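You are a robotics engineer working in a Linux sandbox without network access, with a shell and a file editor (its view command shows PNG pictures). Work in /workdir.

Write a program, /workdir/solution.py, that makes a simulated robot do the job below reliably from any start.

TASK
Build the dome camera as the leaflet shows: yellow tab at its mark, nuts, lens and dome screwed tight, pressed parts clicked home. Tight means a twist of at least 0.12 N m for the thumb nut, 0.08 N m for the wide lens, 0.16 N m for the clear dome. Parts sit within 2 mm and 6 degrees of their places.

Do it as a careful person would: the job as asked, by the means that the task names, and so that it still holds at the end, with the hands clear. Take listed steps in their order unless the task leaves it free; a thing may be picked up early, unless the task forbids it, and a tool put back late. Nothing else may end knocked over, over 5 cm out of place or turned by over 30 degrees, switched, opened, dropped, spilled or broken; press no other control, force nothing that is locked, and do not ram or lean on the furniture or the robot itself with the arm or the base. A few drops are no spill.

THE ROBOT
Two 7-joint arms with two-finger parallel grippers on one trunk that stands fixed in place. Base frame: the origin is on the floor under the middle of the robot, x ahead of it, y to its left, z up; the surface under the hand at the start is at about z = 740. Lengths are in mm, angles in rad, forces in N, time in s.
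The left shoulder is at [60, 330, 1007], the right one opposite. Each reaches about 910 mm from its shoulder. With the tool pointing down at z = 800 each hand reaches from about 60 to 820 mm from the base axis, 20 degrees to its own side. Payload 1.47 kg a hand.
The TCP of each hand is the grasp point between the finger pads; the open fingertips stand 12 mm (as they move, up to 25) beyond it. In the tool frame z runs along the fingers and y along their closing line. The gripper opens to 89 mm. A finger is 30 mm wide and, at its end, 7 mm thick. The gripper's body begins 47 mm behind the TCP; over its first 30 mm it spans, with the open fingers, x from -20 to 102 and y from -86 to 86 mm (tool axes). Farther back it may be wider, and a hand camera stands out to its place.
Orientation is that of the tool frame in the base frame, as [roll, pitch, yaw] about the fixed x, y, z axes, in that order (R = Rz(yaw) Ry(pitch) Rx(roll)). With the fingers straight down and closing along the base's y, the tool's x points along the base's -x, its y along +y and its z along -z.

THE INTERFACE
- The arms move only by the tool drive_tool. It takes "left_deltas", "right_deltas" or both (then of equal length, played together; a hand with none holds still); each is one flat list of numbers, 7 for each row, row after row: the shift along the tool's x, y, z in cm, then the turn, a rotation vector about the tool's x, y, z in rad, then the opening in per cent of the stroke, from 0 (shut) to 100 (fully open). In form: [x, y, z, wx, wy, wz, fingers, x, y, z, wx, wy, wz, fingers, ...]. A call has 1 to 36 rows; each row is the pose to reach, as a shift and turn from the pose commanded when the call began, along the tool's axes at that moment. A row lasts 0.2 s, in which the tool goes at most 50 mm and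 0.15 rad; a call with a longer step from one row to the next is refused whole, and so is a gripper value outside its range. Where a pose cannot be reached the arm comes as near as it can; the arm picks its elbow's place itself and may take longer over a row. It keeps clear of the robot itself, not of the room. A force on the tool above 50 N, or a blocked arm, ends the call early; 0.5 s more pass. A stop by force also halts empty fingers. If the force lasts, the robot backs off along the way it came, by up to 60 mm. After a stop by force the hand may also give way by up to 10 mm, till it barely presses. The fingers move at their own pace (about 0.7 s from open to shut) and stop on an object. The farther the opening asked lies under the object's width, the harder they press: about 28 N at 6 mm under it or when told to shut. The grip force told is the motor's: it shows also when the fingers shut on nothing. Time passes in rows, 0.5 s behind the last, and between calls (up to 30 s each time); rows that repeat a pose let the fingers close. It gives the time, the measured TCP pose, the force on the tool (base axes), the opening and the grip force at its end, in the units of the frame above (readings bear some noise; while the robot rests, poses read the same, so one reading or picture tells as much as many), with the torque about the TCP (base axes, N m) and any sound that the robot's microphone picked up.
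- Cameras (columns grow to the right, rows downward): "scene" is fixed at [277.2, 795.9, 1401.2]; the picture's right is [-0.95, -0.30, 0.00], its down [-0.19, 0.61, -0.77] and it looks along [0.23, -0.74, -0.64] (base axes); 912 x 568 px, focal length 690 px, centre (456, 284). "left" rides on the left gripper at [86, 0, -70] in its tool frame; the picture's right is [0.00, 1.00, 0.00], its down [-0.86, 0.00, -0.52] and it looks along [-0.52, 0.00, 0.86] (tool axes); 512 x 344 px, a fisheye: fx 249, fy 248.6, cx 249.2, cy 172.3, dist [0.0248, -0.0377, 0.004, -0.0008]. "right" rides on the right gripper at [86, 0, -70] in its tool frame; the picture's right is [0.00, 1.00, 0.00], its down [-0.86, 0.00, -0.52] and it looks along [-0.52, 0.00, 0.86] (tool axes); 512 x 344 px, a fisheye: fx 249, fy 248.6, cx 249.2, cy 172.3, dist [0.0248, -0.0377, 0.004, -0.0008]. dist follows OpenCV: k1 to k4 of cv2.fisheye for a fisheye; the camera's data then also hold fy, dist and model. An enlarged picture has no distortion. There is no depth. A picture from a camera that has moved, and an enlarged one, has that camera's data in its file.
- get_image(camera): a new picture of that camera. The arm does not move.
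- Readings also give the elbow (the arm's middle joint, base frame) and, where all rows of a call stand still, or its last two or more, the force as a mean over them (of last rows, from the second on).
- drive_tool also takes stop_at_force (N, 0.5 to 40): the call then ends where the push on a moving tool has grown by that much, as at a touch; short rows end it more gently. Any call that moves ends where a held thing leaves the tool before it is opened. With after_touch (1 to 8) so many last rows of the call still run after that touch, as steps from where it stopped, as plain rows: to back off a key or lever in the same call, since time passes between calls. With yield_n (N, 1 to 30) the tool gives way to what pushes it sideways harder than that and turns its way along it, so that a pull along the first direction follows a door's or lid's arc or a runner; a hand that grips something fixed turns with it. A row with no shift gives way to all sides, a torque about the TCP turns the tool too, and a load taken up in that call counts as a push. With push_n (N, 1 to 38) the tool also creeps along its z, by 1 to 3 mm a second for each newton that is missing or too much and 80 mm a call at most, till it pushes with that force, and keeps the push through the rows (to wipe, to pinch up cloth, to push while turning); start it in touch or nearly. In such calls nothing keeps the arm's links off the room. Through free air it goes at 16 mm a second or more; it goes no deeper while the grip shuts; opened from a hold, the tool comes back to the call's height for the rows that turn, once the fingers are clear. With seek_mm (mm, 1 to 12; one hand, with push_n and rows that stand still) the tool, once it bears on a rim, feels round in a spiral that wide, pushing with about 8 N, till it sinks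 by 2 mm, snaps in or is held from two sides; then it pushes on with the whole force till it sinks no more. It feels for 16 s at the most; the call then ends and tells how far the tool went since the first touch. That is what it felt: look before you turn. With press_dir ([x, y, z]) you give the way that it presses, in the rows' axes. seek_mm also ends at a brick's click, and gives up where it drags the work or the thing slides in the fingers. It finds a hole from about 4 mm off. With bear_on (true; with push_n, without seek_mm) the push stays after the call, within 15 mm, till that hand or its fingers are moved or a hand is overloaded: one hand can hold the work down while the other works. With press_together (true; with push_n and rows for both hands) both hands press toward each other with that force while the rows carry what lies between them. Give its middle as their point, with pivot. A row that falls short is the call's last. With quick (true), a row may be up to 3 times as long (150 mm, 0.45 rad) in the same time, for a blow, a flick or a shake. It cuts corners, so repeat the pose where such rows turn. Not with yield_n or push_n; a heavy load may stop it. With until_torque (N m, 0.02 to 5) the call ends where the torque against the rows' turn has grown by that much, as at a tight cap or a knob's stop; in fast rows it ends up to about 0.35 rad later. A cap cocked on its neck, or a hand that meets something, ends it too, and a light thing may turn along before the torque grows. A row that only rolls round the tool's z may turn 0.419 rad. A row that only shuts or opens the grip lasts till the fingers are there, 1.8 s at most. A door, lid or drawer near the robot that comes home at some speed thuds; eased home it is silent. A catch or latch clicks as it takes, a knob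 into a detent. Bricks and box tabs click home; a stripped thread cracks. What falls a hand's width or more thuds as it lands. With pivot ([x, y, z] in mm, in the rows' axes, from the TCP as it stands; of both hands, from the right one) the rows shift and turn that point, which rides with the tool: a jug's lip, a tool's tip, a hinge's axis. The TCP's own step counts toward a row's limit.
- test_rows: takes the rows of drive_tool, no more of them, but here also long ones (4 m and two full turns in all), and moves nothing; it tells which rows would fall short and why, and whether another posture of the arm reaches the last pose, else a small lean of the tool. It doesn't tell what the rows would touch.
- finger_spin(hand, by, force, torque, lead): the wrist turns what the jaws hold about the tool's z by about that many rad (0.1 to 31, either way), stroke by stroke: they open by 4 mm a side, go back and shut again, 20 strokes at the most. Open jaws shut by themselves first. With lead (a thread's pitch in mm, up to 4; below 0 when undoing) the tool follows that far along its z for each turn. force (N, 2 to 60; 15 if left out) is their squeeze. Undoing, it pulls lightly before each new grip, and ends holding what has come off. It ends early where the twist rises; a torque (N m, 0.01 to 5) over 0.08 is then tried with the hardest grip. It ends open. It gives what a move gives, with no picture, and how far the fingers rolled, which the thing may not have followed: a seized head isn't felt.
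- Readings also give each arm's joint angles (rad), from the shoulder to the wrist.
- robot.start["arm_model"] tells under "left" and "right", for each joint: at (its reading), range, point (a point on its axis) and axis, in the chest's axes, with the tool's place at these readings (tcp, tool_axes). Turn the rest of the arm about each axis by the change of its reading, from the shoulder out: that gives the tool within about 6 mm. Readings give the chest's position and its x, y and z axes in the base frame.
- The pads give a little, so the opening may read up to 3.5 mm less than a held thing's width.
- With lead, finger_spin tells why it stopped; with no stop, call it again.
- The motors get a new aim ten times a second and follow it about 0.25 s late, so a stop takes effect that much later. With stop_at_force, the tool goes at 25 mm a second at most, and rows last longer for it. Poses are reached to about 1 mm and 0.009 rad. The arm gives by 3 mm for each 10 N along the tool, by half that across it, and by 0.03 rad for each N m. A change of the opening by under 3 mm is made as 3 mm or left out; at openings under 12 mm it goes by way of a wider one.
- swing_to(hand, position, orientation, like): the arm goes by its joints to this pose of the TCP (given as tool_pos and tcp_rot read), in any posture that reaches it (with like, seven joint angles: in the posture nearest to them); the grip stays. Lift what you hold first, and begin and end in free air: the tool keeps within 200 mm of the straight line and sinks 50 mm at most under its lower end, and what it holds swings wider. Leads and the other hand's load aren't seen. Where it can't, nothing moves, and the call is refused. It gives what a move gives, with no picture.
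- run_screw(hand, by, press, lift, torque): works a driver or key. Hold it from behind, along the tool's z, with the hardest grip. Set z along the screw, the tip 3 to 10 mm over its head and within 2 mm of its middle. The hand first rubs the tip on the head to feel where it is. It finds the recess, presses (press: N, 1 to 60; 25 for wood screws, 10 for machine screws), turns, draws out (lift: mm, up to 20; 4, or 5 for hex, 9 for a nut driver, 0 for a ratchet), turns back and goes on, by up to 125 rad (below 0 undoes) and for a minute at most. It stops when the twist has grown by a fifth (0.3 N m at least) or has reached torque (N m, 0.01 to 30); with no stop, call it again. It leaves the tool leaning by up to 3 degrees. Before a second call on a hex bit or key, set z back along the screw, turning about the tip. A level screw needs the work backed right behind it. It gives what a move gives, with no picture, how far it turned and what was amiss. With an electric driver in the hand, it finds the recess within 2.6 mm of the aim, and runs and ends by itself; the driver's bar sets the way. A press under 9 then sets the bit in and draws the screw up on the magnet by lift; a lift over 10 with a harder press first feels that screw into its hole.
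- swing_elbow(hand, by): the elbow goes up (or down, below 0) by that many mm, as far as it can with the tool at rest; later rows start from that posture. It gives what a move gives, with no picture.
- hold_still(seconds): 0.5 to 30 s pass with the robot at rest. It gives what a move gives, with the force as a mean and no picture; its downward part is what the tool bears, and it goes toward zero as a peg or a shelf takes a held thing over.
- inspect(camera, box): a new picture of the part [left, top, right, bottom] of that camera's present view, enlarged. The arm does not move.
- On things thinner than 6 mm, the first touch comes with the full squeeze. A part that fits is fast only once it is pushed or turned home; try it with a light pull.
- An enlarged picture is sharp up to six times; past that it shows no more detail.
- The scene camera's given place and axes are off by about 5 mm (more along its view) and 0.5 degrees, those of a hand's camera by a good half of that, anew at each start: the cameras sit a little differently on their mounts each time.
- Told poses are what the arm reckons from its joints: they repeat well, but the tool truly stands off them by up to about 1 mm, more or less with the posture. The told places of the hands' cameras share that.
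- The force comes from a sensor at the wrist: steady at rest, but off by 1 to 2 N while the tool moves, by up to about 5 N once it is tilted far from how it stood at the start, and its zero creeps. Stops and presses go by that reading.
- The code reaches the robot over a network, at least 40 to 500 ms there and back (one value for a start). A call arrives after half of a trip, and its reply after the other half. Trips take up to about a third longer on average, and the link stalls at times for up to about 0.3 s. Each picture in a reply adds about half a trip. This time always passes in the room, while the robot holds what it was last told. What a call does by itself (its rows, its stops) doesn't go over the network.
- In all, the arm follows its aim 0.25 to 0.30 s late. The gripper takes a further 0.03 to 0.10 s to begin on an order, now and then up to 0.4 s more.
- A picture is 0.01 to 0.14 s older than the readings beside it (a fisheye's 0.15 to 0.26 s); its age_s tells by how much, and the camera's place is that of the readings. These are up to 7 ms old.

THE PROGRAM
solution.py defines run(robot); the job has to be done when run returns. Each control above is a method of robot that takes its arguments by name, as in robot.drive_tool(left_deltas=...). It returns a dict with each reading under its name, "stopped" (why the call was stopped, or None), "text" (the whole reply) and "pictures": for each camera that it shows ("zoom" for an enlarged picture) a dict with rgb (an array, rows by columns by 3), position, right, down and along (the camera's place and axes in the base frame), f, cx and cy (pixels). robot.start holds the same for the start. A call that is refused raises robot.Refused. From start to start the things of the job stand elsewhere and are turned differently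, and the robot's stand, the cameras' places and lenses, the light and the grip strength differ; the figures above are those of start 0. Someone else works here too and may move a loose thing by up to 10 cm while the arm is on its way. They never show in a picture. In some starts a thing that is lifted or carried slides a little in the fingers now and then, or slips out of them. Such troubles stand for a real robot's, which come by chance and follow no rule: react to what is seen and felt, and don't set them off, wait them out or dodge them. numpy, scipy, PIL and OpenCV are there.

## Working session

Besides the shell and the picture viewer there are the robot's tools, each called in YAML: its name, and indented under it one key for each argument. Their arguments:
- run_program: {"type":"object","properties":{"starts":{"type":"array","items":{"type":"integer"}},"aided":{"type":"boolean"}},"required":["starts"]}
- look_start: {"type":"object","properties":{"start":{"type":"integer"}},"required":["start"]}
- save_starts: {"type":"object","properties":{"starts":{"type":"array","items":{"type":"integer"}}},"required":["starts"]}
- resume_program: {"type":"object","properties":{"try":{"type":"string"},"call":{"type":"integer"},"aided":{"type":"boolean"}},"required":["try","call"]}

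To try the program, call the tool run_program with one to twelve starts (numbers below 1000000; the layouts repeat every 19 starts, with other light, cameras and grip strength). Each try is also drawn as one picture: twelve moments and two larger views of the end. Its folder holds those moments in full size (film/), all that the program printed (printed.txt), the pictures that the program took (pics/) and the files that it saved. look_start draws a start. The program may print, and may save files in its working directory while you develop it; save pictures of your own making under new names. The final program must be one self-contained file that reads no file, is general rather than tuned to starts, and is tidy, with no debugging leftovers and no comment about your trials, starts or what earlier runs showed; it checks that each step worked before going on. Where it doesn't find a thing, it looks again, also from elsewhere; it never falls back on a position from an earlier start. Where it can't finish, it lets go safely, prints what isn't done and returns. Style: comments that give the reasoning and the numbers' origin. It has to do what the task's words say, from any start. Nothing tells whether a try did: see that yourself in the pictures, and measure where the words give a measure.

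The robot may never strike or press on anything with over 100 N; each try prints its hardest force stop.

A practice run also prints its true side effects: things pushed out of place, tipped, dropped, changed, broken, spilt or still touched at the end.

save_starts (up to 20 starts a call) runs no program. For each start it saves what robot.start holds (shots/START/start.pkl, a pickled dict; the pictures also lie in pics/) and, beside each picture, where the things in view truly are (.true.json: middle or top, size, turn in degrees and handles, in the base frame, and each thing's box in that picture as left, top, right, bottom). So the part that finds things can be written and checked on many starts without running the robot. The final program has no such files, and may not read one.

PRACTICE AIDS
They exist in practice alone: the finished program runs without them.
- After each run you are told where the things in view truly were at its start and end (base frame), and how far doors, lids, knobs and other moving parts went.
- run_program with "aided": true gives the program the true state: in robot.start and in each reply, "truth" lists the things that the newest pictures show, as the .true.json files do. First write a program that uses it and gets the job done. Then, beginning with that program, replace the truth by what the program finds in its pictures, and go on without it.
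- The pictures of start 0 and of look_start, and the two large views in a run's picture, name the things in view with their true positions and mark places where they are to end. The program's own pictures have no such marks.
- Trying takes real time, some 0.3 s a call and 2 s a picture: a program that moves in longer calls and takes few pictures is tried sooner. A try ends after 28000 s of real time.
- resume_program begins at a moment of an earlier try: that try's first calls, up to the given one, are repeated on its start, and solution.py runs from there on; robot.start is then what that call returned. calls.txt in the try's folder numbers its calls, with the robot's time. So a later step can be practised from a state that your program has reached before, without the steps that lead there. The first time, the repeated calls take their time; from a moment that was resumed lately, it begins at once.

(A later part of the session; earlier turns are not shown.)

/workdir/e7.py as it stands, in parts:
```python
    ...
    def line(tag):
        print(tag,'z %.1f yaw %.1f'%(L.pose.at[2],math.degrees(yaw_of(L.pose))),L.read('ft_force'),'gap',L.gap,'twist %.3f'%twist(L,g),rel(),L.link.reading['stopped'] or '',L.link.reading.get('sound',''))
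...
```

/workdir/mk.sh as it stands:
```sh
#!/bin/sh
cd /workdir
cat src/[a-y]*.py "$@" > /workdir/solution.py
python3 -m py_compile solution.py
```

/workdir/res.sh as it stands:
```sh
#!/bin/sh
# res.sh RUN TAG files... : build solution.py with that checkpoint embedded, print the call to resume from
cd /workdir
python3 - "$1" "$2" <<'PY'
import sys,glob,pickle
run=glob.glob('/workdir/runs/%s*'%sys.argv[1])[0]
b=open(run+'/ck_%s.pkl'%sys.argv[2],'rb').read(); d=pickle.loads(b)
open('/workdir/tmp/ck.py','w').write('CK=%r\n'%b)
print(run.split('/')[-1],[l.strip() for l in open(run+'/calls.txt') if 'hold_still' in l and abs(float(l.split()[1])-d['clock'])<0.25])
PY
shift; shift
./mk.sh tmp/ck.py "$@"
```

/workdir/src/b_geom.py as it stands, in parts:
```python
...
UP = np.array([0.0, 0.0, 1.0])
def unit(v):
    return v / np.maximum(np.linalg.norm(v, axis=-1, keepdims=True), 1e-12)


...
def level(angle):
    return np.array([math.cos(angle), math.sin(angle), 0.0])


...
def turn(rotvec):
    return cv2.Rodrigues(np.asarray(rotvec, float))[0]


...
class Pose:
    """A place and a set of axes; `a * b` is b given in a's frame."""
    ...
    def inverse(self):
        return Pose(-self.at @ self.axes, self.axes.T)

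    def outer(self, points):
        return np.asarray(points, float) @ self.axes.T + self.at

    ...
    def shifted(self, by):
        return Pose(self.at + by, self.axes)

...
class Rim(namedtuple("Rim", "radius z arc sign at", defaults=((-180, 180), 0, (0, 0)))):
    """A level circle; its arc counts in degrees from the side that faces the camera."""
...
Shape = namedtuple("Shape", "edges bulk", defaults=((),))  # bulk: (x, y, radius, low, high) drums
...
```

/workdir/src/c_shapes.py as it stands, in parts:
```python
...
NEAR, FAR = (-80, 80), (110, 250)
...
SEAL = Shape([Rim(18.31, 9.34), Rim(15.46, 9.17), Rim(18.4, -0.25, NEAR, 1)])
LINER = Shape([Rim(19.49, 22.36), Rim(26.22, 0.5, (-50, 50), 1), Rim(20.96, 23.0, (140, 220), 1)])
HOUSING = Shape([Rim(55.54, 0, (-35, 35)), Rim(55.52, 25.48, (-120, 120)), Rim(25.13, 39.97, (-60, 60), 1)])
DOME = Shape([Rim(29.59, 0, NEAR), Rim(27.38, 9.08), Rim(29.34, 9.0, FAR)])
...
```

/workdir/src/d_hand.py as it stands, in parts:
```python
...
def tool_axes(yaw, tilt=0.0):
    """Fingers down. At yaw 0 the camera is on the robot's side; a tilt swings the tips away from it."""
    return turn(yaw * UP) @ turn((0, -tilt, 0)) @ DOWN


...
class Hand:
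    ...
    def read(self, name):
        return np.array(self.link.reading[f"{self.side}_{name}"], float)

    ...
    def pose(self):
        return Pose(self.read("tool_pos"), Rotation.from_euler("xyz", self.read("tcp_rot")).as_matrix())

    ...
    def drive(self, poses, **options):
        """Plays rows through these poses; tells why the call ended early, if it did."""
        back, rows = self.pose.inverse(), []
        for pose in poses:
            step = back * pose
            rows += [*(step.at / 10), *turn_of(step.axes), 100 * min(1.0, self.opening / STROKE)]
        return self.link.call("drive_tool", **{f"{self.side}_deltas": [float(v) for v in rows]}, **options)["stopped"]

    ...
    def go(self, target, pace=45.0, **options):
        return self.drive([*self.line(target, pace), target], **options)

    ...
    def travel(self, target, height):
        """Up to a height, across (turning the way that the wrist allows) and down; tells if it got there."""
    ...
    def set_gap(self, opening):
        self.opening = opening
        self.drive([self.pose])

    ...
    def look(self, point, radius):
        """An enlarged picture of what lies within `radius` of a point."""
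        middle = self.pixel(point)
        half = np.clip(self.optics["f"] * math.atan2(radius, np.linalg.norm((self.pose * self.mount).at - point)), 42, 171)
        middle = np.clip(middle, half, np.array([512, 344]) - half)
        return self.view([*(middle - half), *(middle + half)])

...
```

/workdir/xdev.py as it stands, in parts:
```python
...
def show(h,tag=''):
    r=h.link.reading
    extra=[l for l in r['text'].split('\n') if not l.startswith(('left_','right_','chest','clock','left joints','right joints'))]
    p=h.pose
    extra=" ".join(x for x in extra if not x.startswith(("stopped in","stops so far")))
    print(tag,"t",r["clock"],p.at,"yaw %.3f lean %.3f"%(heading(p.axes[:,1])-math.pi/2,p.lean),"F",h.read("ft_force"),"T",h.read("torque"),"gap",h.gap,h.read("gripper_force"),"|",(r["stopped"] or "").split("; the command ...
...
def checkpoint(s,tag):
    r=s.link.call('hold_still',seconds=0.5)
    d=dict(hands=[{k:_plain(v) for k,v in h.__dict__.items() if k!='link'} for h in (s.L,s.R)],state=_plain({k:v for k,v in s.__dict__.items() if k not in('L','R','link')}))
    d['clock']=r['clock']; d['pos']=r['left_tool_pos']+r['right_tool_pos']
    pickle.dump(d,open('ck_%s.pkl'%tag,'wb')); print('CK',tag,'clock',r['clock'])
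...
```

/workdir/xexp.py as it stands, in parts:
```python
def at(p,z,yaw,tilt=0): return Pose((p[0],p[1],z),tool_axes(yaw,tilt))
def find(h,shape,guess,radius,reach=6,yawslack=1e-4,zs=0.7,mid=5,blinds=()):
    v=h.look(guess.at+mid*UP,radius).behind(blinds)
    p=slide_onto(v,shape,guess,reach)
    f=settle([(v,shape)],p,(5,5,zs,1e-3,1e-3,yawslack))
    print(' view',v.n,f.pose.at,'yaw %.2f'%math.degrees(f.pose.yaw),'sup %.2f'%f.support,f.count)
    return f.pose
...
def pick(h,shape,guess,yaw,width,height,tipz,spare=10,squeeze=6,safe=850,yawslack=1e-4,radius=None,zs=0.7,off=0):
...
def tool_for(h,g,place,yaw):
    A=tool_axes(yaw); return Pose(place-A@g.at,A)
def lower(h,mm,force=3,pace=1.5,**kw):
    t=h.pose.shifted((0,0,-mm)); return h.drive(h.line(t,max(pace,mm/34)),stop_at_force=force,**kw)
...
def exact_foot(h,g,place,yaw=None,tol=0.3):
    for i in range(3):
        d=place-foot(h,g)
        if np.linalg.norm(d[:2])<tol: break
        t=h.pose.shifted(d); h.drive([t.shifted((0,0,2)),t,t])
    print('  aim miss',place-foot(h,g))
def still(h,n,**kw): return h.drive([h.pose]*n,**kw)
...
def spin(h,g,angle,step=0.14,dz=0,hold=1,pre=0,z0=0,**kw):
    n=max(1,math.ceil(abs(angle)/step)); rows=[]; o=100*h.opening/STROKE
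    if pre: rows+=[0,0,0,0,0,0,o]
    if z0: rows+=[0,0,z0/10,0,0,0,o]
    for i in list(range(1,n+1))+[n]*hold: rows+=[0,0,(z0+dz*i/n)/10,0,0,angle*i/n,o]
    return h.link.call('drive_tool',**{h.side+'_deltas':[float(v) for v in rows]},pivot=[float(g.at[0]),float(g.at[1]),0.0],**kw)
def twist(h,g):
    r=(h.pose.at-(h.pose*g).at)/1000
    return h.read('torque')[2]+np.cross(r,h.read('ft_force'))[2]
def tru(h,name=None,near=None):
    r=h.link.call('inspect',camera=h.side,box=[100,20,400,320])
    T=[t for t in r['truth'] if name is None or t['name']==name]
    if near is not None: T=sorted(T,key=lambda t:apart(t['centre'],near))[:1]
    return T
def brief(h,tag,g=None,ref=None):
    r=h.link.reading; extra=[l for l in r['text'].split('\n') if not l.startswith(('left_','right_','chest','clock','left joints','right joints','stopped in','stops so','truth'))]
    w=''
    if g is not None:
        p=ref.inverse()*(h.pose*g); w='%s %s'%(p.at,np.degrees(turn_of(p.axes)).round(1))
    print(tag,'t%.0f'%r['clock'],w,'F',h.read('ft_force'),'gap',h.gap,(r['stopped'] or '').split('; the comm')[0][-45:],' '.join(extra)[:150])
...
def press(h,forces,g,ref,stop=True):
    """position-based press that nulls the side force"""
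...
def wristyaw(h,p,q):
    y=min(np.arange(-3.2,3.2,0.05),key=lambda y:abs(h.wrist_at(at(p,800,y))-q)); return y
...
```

View /workdir/tmp/m.png

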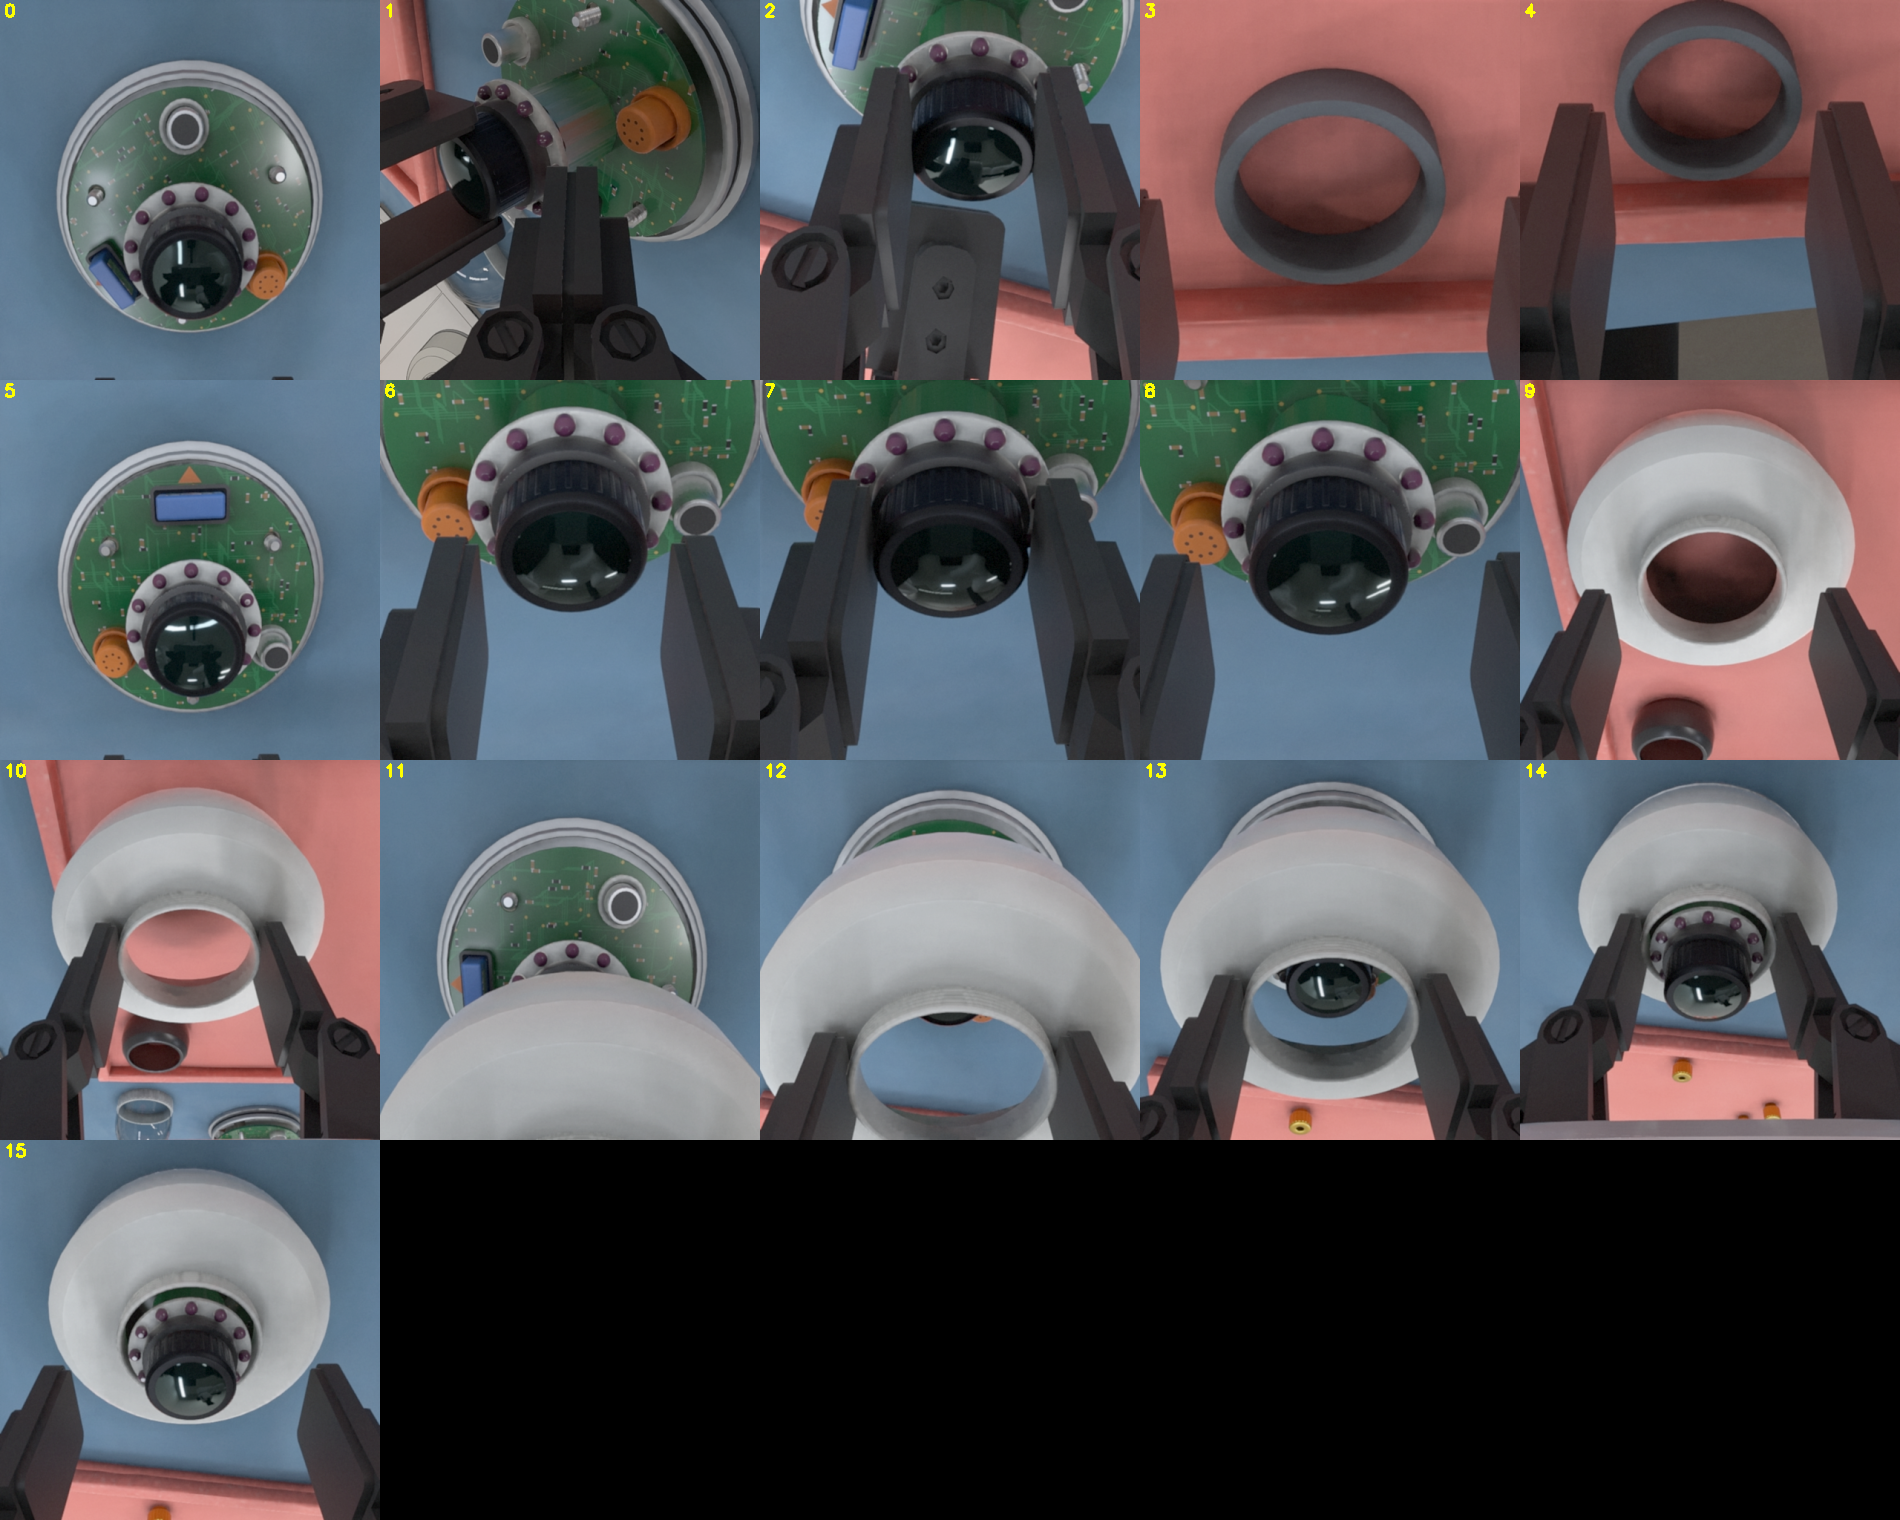

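```bash
cd /workdir; cat runs/029_start0/printed.txt | cut -c1-200 | tail -70; cat e11.py
```

```text
resumed [ 0.   0.   0.  -0.2  0.1  0.1]
grip -2.53 t591 [ 1.91 -1.09 40.26] [ -0.3   0.1 164.9] F [ 0.3  0.1 -0.2] gap 29.6  
[ 0.01  0.01 -0.    0.01  0.02  0.01  0.02  0.01  0.01  0.02] t608 [ 0.73 -0.71 39.85] [   0.2    0.1 -121.4] F [-1.1 -0.4  4.5] gap 29.6  
[('camera', 130.0, 740.0), ('infrar', 153.0, 785.0), ('wide l', -67.0, 794.0)]
grip -2.48 t623 [ 0.35 -0.05 40.55] [ -0.1   0.1 161.9] F [ 0.4  0.1 -0.5] gap 30.0  
[ 0.01  0.01  0.01  0.01  0.01  0.01  0.01 -0.   -0.    0.05] t640 [ 0.4  -0.82 40.25] [  -0.2   -0.4 -124. ] F [-0.5 -0.4  4.2] gap 30.0  
[('camera', 130.0, 740.0), ('infrar', 151.0, 785.0), ('wide l', 7.0, 794.0)]
grip 0.01 t650 [ 0.47 -0.64 40.25] [ 0.1  0.  19.6] F [ 0.5  0.3 -0.5] gap 29.6  
 turn 0.060 t653 [ 0.21 -0.94 40.16] [0.1 0.3 8.6] F [-0.9 -0.8  3.9] gap 29.6  
      [('camera', 130.0, 740.0), ('infrar', 147.0, 785.0), ('wide l', -3.0, 794.0)]
 turn 0.060 t654 [ 0.1  -0.89 40.16] [ 0.1  0.5 -3. ] F [-0.7 -0.5  4.1] gap 29.6  
      [('camera', 130.0, 740.0), ('infrar', 141.0, 785.0), ('wide l', -14.0, 794.0)]
 turn 0.060 t656 [-0.1  -0.91 40.06] [  0.    0.3 -14.4] F [-0.8 -0.8  4.1] gap 29.6  
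      [('camera', 130.0, 740.0), ('infrar', 135.0, 785.0), ('wide l', -25.0, 794.0)]
 turn 0.060 t657 [-0.26 -1.3  39.96] [  0.    0.4 -25.9] F [1.  0.1 3.8] gap 29.6  
      [('camera', 130.0, 740.0), ('infrar', 128.0, 785.0), ('wide l', -32.0, 794.0)]
grip 0.00 t665 [ 0.36 -0.81 40.95] [ 0.1 -0.  19.7] F [ 0.5  0.3 -0.3] gap 29.6  
 turn 0.060 t667 [-0.16 -1.86 40.86] [-0.4  0.1  8.5] F [0.2 1.1 9.1] gap 29.6  
      [('camera', 128.0, 740.0), ('infrar', 117.0, 785.0), ('wide l', -43.0, 793.0)]
 turn 0.060 t669 [-0.47 -2.15 40.65] [-0.   0.1 -3. ] F [-0.8 -0.4  9.4] gap 29.6  
      [('camera', 126.0, 740.0), ('infrar', 106.0, 785.0), ('wide l', -55.0, 794.0)]
 turn 0.070 t670 [-0.38 -1.98 40.66] [ -0.2   0.2 -14.4] F [1.8 0.8 8.9] gap 29.6  
      [('camera', 124.0, 740.0), ('infrar', 94.0, 785.0), ('wide l', -66.0, 794.0)]
 turn 0.060 t672 [-0.47 -2.01 40.66] [ -0.2   0.3 -25.9] F [1.4 0.5 8.8] gap 29.6  
      [('camera', 123.0, 740.0), ('infrar', 83.0, 785.0), ('wide l', -78.0, 794.0)]
grip 0.01 t681 [-0.68 -2.42 40.15] [ 0.1  0.  19.7] F [ 0.5  0.1 -0.7] gap 29.6  
 turn 0.061 t684 [-1.11 -3.32 38.56] [-0.2  0.4  8.3] F [-2.2 -1.3 12.6] gap 29.6  
      [('camera', 123.0, 740.0), ('infrar', 76.0, 785.0), ('wide l', -85.0, 793.0)]
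 turn 0.081 t685 [-1.16 -3.5  38.26] [-0.1  0.5 -2.9] F [-2.5 -1.  12.8] gap 29.6  
      [('camera', 123.0, 740.0), ('infrar', 67.0, 785.0), ('wide l', -94.0, 793.0)]
 turn 0.060 t687 [-1.65 -3.34 37.36] [ -0.2   0.1 -14.6] F [-1.5 -1.1 11.1] gap 30.0  
      [('camera', 122.0, 740.0), ('infrar', 58.0, 785.0), ('wide l', -102.0, 793.0)]
 turn 0.061 t688 [-1.85 -3.11 36.66] [ -0.    0.2 -25.9] F [-1.8 -2.1 10.8] gap 30.0  
      [('camera', 122.0, 740.0), ('infrar', 50.0, 785.0), ('wide l', -110.0, 793.0)]
CK lens clock 693.1
real 471
def main(robot,s):
    L,R=s.L,s.R; g=s.g; h=R
    def yaws(): return [(t['name'][:6],t['yaw'],t['foot_top_z'][0]) for t in tru(h) if t['name'] in('wide lens','camera base','infrared ring','night module')]
    def regrip(q):
        h.set_gap(38); p=h.pose*g
        y=wristyaw(h,p.at,q); t=tool_for(h,g,np.r_[p.at[:2],795.5],y); h.travel(t,t.at[2]); h.go(t)
        h.opening=0; spin(h,g,0,pre=1); brief(h,'grip %.2f'%h.wrist,g,s.bd); return twist(h,g)
    for k in range(3):
        t0=regrip(-2.5); spin(h,g,0,z0=3,hold=1); tws=[]
        for i in range(10):
            spin(h,g,0.5,dz=0.08); tws.append(twist(h,g)-t0)
            if tws[-1]>0.035: break
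        brief(h,str(np.round(tws,2)),g,s.bd); print(yaws())
        h.drive([h.pose.shifted((0,0,2))]*2)
        if tws[-1]>0.035: break
    for F in (6,12,18):
        t0=regrip(0); spin(h,g,0,z0=F*0.6,hold=1)
        for i in range(4):
            spin(h,g,0.2,step=0.08); brief(h,' turn %.3f'%(twist(h,g)-t0),g,s.bd); print('     ',yaws())
            if twist(h,g)-t0>0.14: break
        h.drive([h.pose.shifted((0,0,h.read('ft_force')[2]*0.5))]*2)
        if i<3: break
    h.set_gap(40); h.go(h.pose.shifted((0,0,30)),pace=10)
    checkpoint(s,'lens')
```

```bash
cd /workdir; cat runs/028_start0/printed.txt | cut -c1-200 | tail -60
```

```text
resumed [-0.1  0.1 -0.1 -0.2  0.1  0.1]
grip -2.49 t513 [-0.03  0.61 40.66] [ -0.4   0.1 162.4] F [ 0.3 -0.3 -0.4] gap 29.3  
 turn -0.000 t517 [ 0.3  -0.21 40.26] [-0.1  0.4 30.4] F [ 0.4  0.1 -0.5] gap 29.3  
[('camera', 131.0, 740.0), ('infrar', 152.0, 785.0), ('wide l', -156.0, 795.0)]
 turn -0.000 t522 [ 0.41  0.12 40.16] [   0.2    0.2 -101.4] F [ 0.2  0.1 -0.5] gap 29.3  
[('camera', 131.0, 740.0), ('infrar', 152.0, 785.0), ('wide l', 72.0, 795.0)]
grip -0.98 t532 [ 1.02  0.28 41.66] [-0.2  0.1 76. ] F [ 0.3  0.2 -0.4] gap 29.6  
 turn 0.010 t535 [ 0.84 -0.17 41.56] [-0.3 -0.1 62. ] F [-0.3 -0.4  2.6] gap 29.6  
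      [('camera', 131.0, 740.0), ('infrar', 153.0, 785.0), ('wide l', 59.0, 795.0)]
 turn 0.020 t537 [ 0.66 -0.57 41.36] [-0.1 -0.3 47.6] F [-0.3  0.   2.9] gap 29.6  
      [('camera', 131.0, 740.0), ('infrar', 153.0, 785.0), ('wide l', 44.0, 795.0)]
 turn 0.010 t539 [ 0.52 -0.51 41.36] [-0.4 -0.1 33.4] F [1.  0.3 2.3] gap 29.6  
      [('camera', 131.0, 740.0), ('infrar', 152.0, 785.0), ('wide l', 30.0, 795.0)]
 turn 0.010 t540 [ 0.59 -0.51 41.26] [-0.4 -0.1 19. ] F [ 0.  -0.1  3.1] gap 29.6  
      [('camera', 131.0, 740.0), ('infrar', 152.0, 785.0), ('wide l', 16.0, 795.0)]
 turn 0.010 t542 [ 0.61 -0.41 41.26] [-0.2 -0.2  4.8] F [1.2 0.3 2.4] gap 29.6  
      [('camera', 131.0, 740.0), ('infrar', 152.0, 785.0), ('wide l', 2.0, 795.0)]
grip -0.99 t550 [ 1.78 -0.64 40.66] [-0.2  0.3 76.5] F [ 0.4  0.2 -0.4] gap 29.6  
 turn 0.010 t553 [ 1.41 -1.09 40.26] [-0.2  0.  62.3] F [-1.  -0.9  4. ] gap 29.6  
      [('camera', 131.0, 740.0), ('infrar', 153.0, 785.0), ('wide l', -12.0, 795.0)]
 turn 0.010 t555 [ 1.42 -1.25 40.26] [-0.3  0.1 47.7] F [-0.9 -0.9  4.1] gap 29.6  
      [('camera', 131.0, 740.0), ('infrar', 153.0, 785.0), ('wide l', -26.0, 795.0)]
 turn 0.010 t556 [ 1.45 -1.24 40.26] [-0.1  0.3 33.3] F [ 0.4 -0.2  3.1] gap 29.6  
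      [('camera', 131.0, 740.0), ('infrar', 153.0, 785.0), ('wide l', -41.0, 794.0)]
 turn 0.010 t558 [ 1.46 -1.14 40.26] [-0.6  0.3 18.9] F [ 0.5 -0.2  3.8] gap 29.6  
      [('camera', 131.0, 740.0), ('infrar', 153.0, 785.0), ('wide l', -55.0, 795.0)]
 turn 0.010 t560 [ 1.44 -1.12 40.26] [-0.3  0.2  4.7] F [0.7 0.1 3.4] gap 29.6  
      [('camera', 131.0, 740.0), ('infrar', 153.0, 785.0), ('wide l', -69.0, 795.0)]
grip -0.98 t568 [ 1.2  -0.87 40.26] [ 0.4  0.3 76.1] F [ 0.5  0.2 -0.5] gap 29.6  
 turn 0.020 t570 [ 1.   -1.32 39.95] [ 0.3  0.2 62.1] F [-2.  -0.8  8.4] gap 29.6  
      [('camera', 130.0, 740.0), ('infrar', 153.0, 785.0), ('wide l', -83.0, 794.0)]
 turn 0.020 t572 [ 0.9  -1.27 39.96] [ 0.1  0.5 47.7] F [-0.1 -0.2  7.9] gap 29.6  
      [('camera', 130.0, 740.0), ('infrar', 153.0, 785.0), ('wide l', -98.0, 794.0)]
 turn 0.030 t574 [ 0.79 -1.3  39.96] [ 0.1  0.5 33.3] F [-0.1 -0.2  7.6] gap 29.6  
      [('camera', 130.0, 740.0), ('infrar', 153.0, 785.0), ('wide l', -112.0, 794.0)]
 turn 0.020 t576 [ 0.83 -1.32 39.96] [ 0.2  0.5 19.1] F [-0.1 -0.2  8. ] gap 29.6  
      [('camera', 130.0, 740.0), ('infrar', 153.0, 785.0), ('wide l', -126.0, 794.0)]
 turn 0.020 t577 [ 0.71 -1.15 39.96] [0.  0.3 4.6] F [ 0.1 -0.3  8. ] gap 29.6  
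      [('camera', 130.0, 740.0), ('infrar', 153.0, 785.0), ('wide l', -141.0, 794.0)]
CK lens clock 582.1
real 323
```

```bash
cd /workdir
cat > e13.py <<'EOF'
FOOT=Shape([Rim(55.46,3.3,NEAR,-1),Rim(47.37,16.7)],[(0,0,22,10,65)])
SHELL=Shape([Rim(55.54,4,(-35,35)),Rim(55.52,29.48,(-120,120)),Rim(25.13,43.97,(-60,60),1)],[(0,0,20,30,68)])
def centre(s,h,g,z,yaw,shape,clear):
    h.travel(at(s.c.at+35*level(yaw),740+clear+g.at[2],yaw),740+clear+g.at[2])
    s.c=find(h,shape,s.c,70,reach=5,zs=0.3)
    place=s.c.at+z*UP; t=tool_for(h,g,place,yaw); h.go(Pose((*t.at[:2],h.pose.at[2]),t.axes)); h.go(t,pace=10); exact_foot(h,g,place)
def main(robot,s):
    L,R=s.L,s.R; g=s.g; h=R
    def yaws(names=('wide lens','camera base','infrared ring')): return [(t['name'][:9],t['yaw'],t['foot_top_z'][0]) for t in tru(h) if t['name'] in names]
    s.c=Pose((530,45,740)); yaw=math.pi/2
    R.travel(at(s.c.at+35*level(yaw),850,yaw),850); s.c=find(h,FOOT,s.c,70,reach=5,zs=0.3)
    bd=s.c.shifted(15*UP); c=bd.at
    g=Pose((-8,0,25.3+5.5))
    def grip(y):
        h.set_gap(38); t=tool_for(h,g,c+38.5*UP,y); h.go(Pose((*t.at[:2],h.pose.at[2]),t.axes)); h.go(t,pace=8)
        h.opening=0; spin(h,g,0,pre=1); return twist(h,g)
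    t0=grip(yaw); print(yaws())
    A=turn((-math.radians(45),0,0))@tool_axes(0); tip=c+(0,23.5,30.3)
    t=Pose(tip-A[:,2]*25.7,A); L.opening=0
    print(L.travel(at(tip+(0,110,0),880,0),900))
    L.go(t.shifted(-A[:,2]*60))
    L.go(t.shifted(-A[:,2]*8),pace=10)
    L.drive(L.line(t.shifted(A[:,2]*3),1),stop_at_force=3); show(L,'touch'); print((L.pose.outer((0,0,25.7))-c))
    still(L,6,push_n=18,bear_on=True,press_dir=[float(v) for v in unit(A.T@np.array([0,-0.3,-1.0]))]); show(L,'bear'); print((L.pose.outer((0,0,25.7))-c)); show(R,'R'); print(twist(h,g)-t0,yaws())
    for sgn,n in ((-1,6),(1,9),(-1,3),(1,5)):
        for i in range(n):
            spin(h,g,sgn*0.07,step=0.035); tw=twist(h,g)-t0; print(' turn %d %.3f'%(sgn,tw),L.read('ft_force'),yaws())
            if tw>0.135: break
    L.go(t.shifted(-A[:,2]*60),pace=10); h.set_gap(40); h.go(h.pose.shifted((0,0,30)),pace=10); print(yaws())
    L.go(at((450,330),930,0))
    yaw=3.0
    R.opening=47; R.travel(at((414,-163),800,yaw),870); p=find(R,SEAL,Pose((414,-163,748)),30)
    t=at(p.at,748+2.5+24.8,yaw); R.go(Pose((*t.at[:2],R.pose.at[2]),t.axes)); R.go(t,pace=5)
    for w in (34,31,28):
        R.opening=w; still(R,5); show(R,'seal %d'%w); R.look(p.at+5*UP,30)
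        if R.read('gripper_force')>4: break
    g=R.pose.inverse()*p
    R.go(R.pose.shifted((0,0,25)),pace=10); show(R,'lifted'); R.look((R.pose*g).at+5*UP,30); print(tru(R,'light seal'))
    centre(s,R,g,70,yaw,FOOT,80); R.look(s.c.at+65*UP,35)
    lower(R,18,force=3,pace=1); brief(R,'seal',g,s.c); R.look(s.c.at+60*UP,35); print(tru(R,'light seal'))
    press(R,(6,12,20),g,s.c); print(tru(R,'light seal'))
    R.set_gap(48); R.go(R.pose.shifted((0,0,20)),pace=10); R.look(s.c.at+60*UP,35); print(tru(R,'light seal'))
    checkpoint(s,'seal')
    yaw=1.5
    g=pick(R,HOUSING,Pose((587,-309,748)),yaw,54,41,34.5,radius=70,squeeze=20,safe=870); s.g=g
    centre(s,R,g,72,yaw,FOOT,80)
    R.go(R.pose.shifted((0,0,-55)),pace=8)
    lower(R,20,force=3,pace=1); brief(R,'housing',g,s.c)
    press(R,(10,20,30,40),g,s.c)
    R.set_gap(68); R.go(R.pose.shifted((0,0,30)),pace=10); print(tru(R,'camera shell'))
    g=pick(R,LINER,Pose((622,-170,748)),yaw,52,23,5,radius=40,squeeze=6,safe=870); s.g=g; show(R,'liner')
    centre(s,R,g,72,yaw,SHELL,80); R.look(s.c.at+65*UP,45)
    lower(R,32,force=3,pace=1); brief(R,'liner',g,s.c); R.look(s.c.at+55*UP,45); print(tru(R,'dome liner'))
    press(R,(6,12,20,30),g,s.c)
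    R.set_gap(66); R.go(R.pose.shifted((0,0,30)),pace=10); R.look(s.c.at+55*UP,45); print(tru(R,'dome liner'))
    checkpoint(s,'liner')
    g=pick(R,DOME,Pose((652,-29,740)),yaw,59,45,2,radius=45,squeeze=6,safe=880); s.g=g; show(R,'dome')
    centre(s,R,g,75,yaw,SHELL,85); R.look(s.c.at+65*UP,45)
    lower(R,40,force=3,pace=1); brief(R,'dome',g,s.c); R.look(s.c.at+55*UP,45); print(tru(R,'clear dome'))
    press(R,(6,),g,s.c)
    checkpoint(s,'dome_on')
    names=('camera shell','camera base','clear dome','dome liner')
    def regrip(q):
        h.set_gap(68); p=h.pose*g
        y=wristyaw(h,p.at,q); t=tool_for(h,g,np.r_[s.c.at[:2],p.at[2]],y); h.travel(t,t.at[2]); h.go(t)
        h.opening=0; spin(h,g,0,pre=1); brief(h,'grip %.2f'%h.wrist,g,s.c); return twist(h,g)
    for k in range(6):
        t0=regrip(-2.5); spin(h,g,0,z0=3,hold=1); tws=[]
        for i in range(10):
            spin(h,g,0.5,dz=0.15); tws.append(twist(h,g)-t0)
            if tws[-1]>0.045: break
        brief(h,str(np.round(tws,2)),g,s.c); print(yaws(names))
        h.drive([h.pose.shifted((0,0,max(0,h.read('ft_force')[2]*0.45)))]*2)
        if tws[-1]>0.045: break
    for F in (12,24):
        t0=regrip(0); spin(h,g,0,z0=F*0.6,hold=1)
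        for i in range(6):
            spin(h,g,0.14,step=0.07); brief(h,' turn %.3f'%(twist(h,g)-t0),g,s.c); print('     ',yaws(names))
            if twist(h,g)-t0>0.24: break
        h.drive([h.pose.shifted((0,0,h.read('ft_force')[2]*0.5))]*2)
        if i<5: break
    h.set_gap(70); h.go(h.pose.shifted((0,0,50)),pace=10); R.look(s.c.at+55*UP,65)
    checkpoint(s,'dome')
EOF
./res.sh 029 lens xdev.py xexp.py e13.py
```

```text
029_start0 ['451 693.1 s hold_still']
```

resume_program:
  try: "029_start0"
  call: 451
  aided: true

```text
start 0: the program ran to its end; ended at 1020 s after 256 calls; force stops 0; side effects: none; picture: runs/031_start0/film.png
truly, at the start (base frame, mm): camera base middle [524.0, 42.0, 752.0], turned 129.0 degrees; spacer sleeve middle [506.0, 176.0, 745.0], turned 43.0 degrees; spacer sleeve middle [659.0, 41.0, 745.0], turned -25.0 degrees; spacer sleeve middle [386.0, 10.0, 745.0], turned 13.0 degrees; round board middle [598.0, 287.0, 763.0], turned -118.0 degrees; drying capsule middle [526.0, 372.0, 755.0], turned -29.0 degrees; light seal middle [414.0, -163.0, 753.0], turned 93.0 degrees; dome liner middle [622.0, -170.0, 760.0], turned 62.0 degrees; thumb nut middle [561.0, 207.0, 754.0], turned -130.0 degrees; thumb nut middle [485.0, 292.0, 754.0], turned -104.0 degrees; thumb nut middle [512.0, 319.0, 754.0], turned 47.0 degrees; microphone middle [512.0, 436.0, 755.0], turned 136.0 degrees; radio card middle [477.0, 399.0, 751.0], turned 153.0 degrees; night module middle [720.0, 67.0, 750.0], turned -51.0 degrees; infrared ring middle [511.0, -159.0, 755.0], turned 153.0 degrees; wide lens middle [408.0, -251.0, 754.0], turned -1.0 degrees
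truly, at the end (base frame, mm): camera base middle [532.0, 43.0, 752.0], turned 119.0 degrees; spacer sleeve middle [538.0, 80.0, 749.0], turned 114.0 degrees; round board middle [532.0, 43.0, 770.0], turned 119.0 degrees; drying capsule middle [502.0, 63.0, 764.0], turned 69.0 degrees; light seal middle [414.0, -163.0, 753.0], turned 96.0 degrees; dome liner middle [532.0, 43.0, 793.0], turned 47.0 degrees; thumb nut middle [561.0, 207.0, 754.0], turned -130.0 degrees; thumb nut middle [485.0, 292.0, 754.0], turned -104.0 degrees; thumb nut middle [512.0, 319.0, 754.0], turned 47.0 degrees; microphone middle [532.0, 7.0, 765.0], turned 176.0 degrees; radio card middle [564.0, 60.0, 764.0], turned -61.0 degrees; infrared ring middle [532.0, 43.0, 793.0], turned 42.0 degrees; wide lens middle [532.0, 43.0, 800.0], turned -110.0 degrees; camera shell middle [532.0, 43.0, 765.0], turned 81.0 degrees; clear dome middle [532.0, 43.0, 800.0], turned 38.0 degrees; kit tray middle [540.0, 325.0, 748.0], turned -104.0 degrees
.33] [ -0.4   0.2 -49.9] F [-0.9 -0.4  4.1] gap 58.3  
[('camera ba', 120.0, 740.0), ('dome line', 54.0, 781.0), ('camera sh', 88.0, 744.0), ('clear dom', 139.0, 777.0)]
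grip -2.48 t981 [ 0.71  0.13 37.43] [   0.    -0.1 -123.2] F [ 0.9 -0.1 -0.7] gap 58.7  
[0.05] t984 [ 0.78  0.08 37.33] [  -0.    -0.1 -151.7] F [-0.6 -0.5  3.3] gap 58.7  
[('camera ba', 120.0, 740.0), ('dome line', 54.0, 781.0), ('camera sh', 88.0, 744.0), ('clear dom', 110.0, 777.0)]
grip -0.00 t993 [-0.08  0.   36.03] [ 0.2 -0.5 94.5] F [-0.6 -0.9 -0.6] gap 59.3  
 turn 0.030 t996 [ 0.23  0.19 35.93] [-0.1 -0.7 86.6] F [-4.3 -2.3  9.9] gap 59.3  
      [('camera ba', 120.0, 740.0), ('dome line', 54.0, 781.0), ('camera sh', 88.0, 744.0), ('clear dom', 102.0, 777.0)]
 turn 0.020 t997 [ 0.37  0.36 35.83] [-0.2 -0.7 78.5] F [-1.7 -1.3  9.3] gap 59.3  
      [('camera ba', 120.0, 740.0), ('dome line', 54.0, 781.0), ('camera sh', 88.0, 744.0), ('clear dom', 94.0, 777.0)]
 turn 0.020 t998 [ 0.51  0.47 35.83] [-0.1 -0.6 70.5] F [-2.2 -1.4  9.3] gap 59.3  
      [('camera ba', 120.0, 740.0), ('dome line', 54.0, 781.0), ('camera sh', 88.0, 744.0), ('clear dom', 86.0, 777.0)]
 turn 0.020 t1000 [ 0.47  0.63 35.83] [-0.2 -0.6 62.6] F [-1.8 -1.4  8.6] gap 59.3  
      [('camera ba', 120.0, 740.0), ('dome line', 54.0, 781.0), ('camera sh', 88.0, 744.0), ('clear dom', 78.0, 777.0)]
 turn 0.010 t1001 [ 0.66  0.72 35.83] [-0.2 -0.5 54.3] F [-2.3 -1.3  8.7] gap 59.3  
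      [('camera ba', 120.0, 740.0), ('dome line', 54.0, 781.0), ('camera sh', 88.0, 744.0), ('clear dom', 70.0, 777.0)]
 turn 0.030 t1002 [ 0.78  0.78 35.83] [-0.3 -0.6 46.4] F [-1.6 -1.2  8.8] gap 59.3  
      [('camera ba', 120.0, 740.0), ('dome line', 53.0, 781.0), ('camera sh', 88.0, 744.0), ('clear dom', 62.0, 777.0)]
grip -0.00 t1010 [ 0.81 -0.32 33.43] [-0.2 -0.4 94.7] F [ 0.4 -2.5  1.5] gap 58.7  
 turn 0.140 t1012 [ 1.29  0.11 33.23] [-0.3 -0.6 87. ] F [-5.6 -4.  22.4] gap 58.7  
      [('camera ba', 119.0, 740.0), ('dome line', 52.0, 781.0), ('camera sh', 86.0, 744.0), ('clear dom', 54.0, 777.0)]
 turn 0.200 t1014 [ 1.4   0.38 33.43] [-0.4 -0.6 78.9] F [-5.7 -4.3 22.4] gap 58.7  
      [('camera ba', 119.0, 740.0), ('dome line', 50.0, 781.0), ('camera sh', 85.0, 744.0), ('clear dom', 46.0, 777.0)]
 turn 0.261 t1015 [ 1.73  0.61 33.43] [-0.5 -0.6 71.1] F [-4.7 -3.8 22.2] gap 58.7  
      [('camera ba', 119.0, 740.0), ('dome line', 47.0, 781.0), ('camera sh', 81.0, 744.0), ('clear dom', 38.0, 777.0)]
CK dome clock 1020.4
real 1381
```

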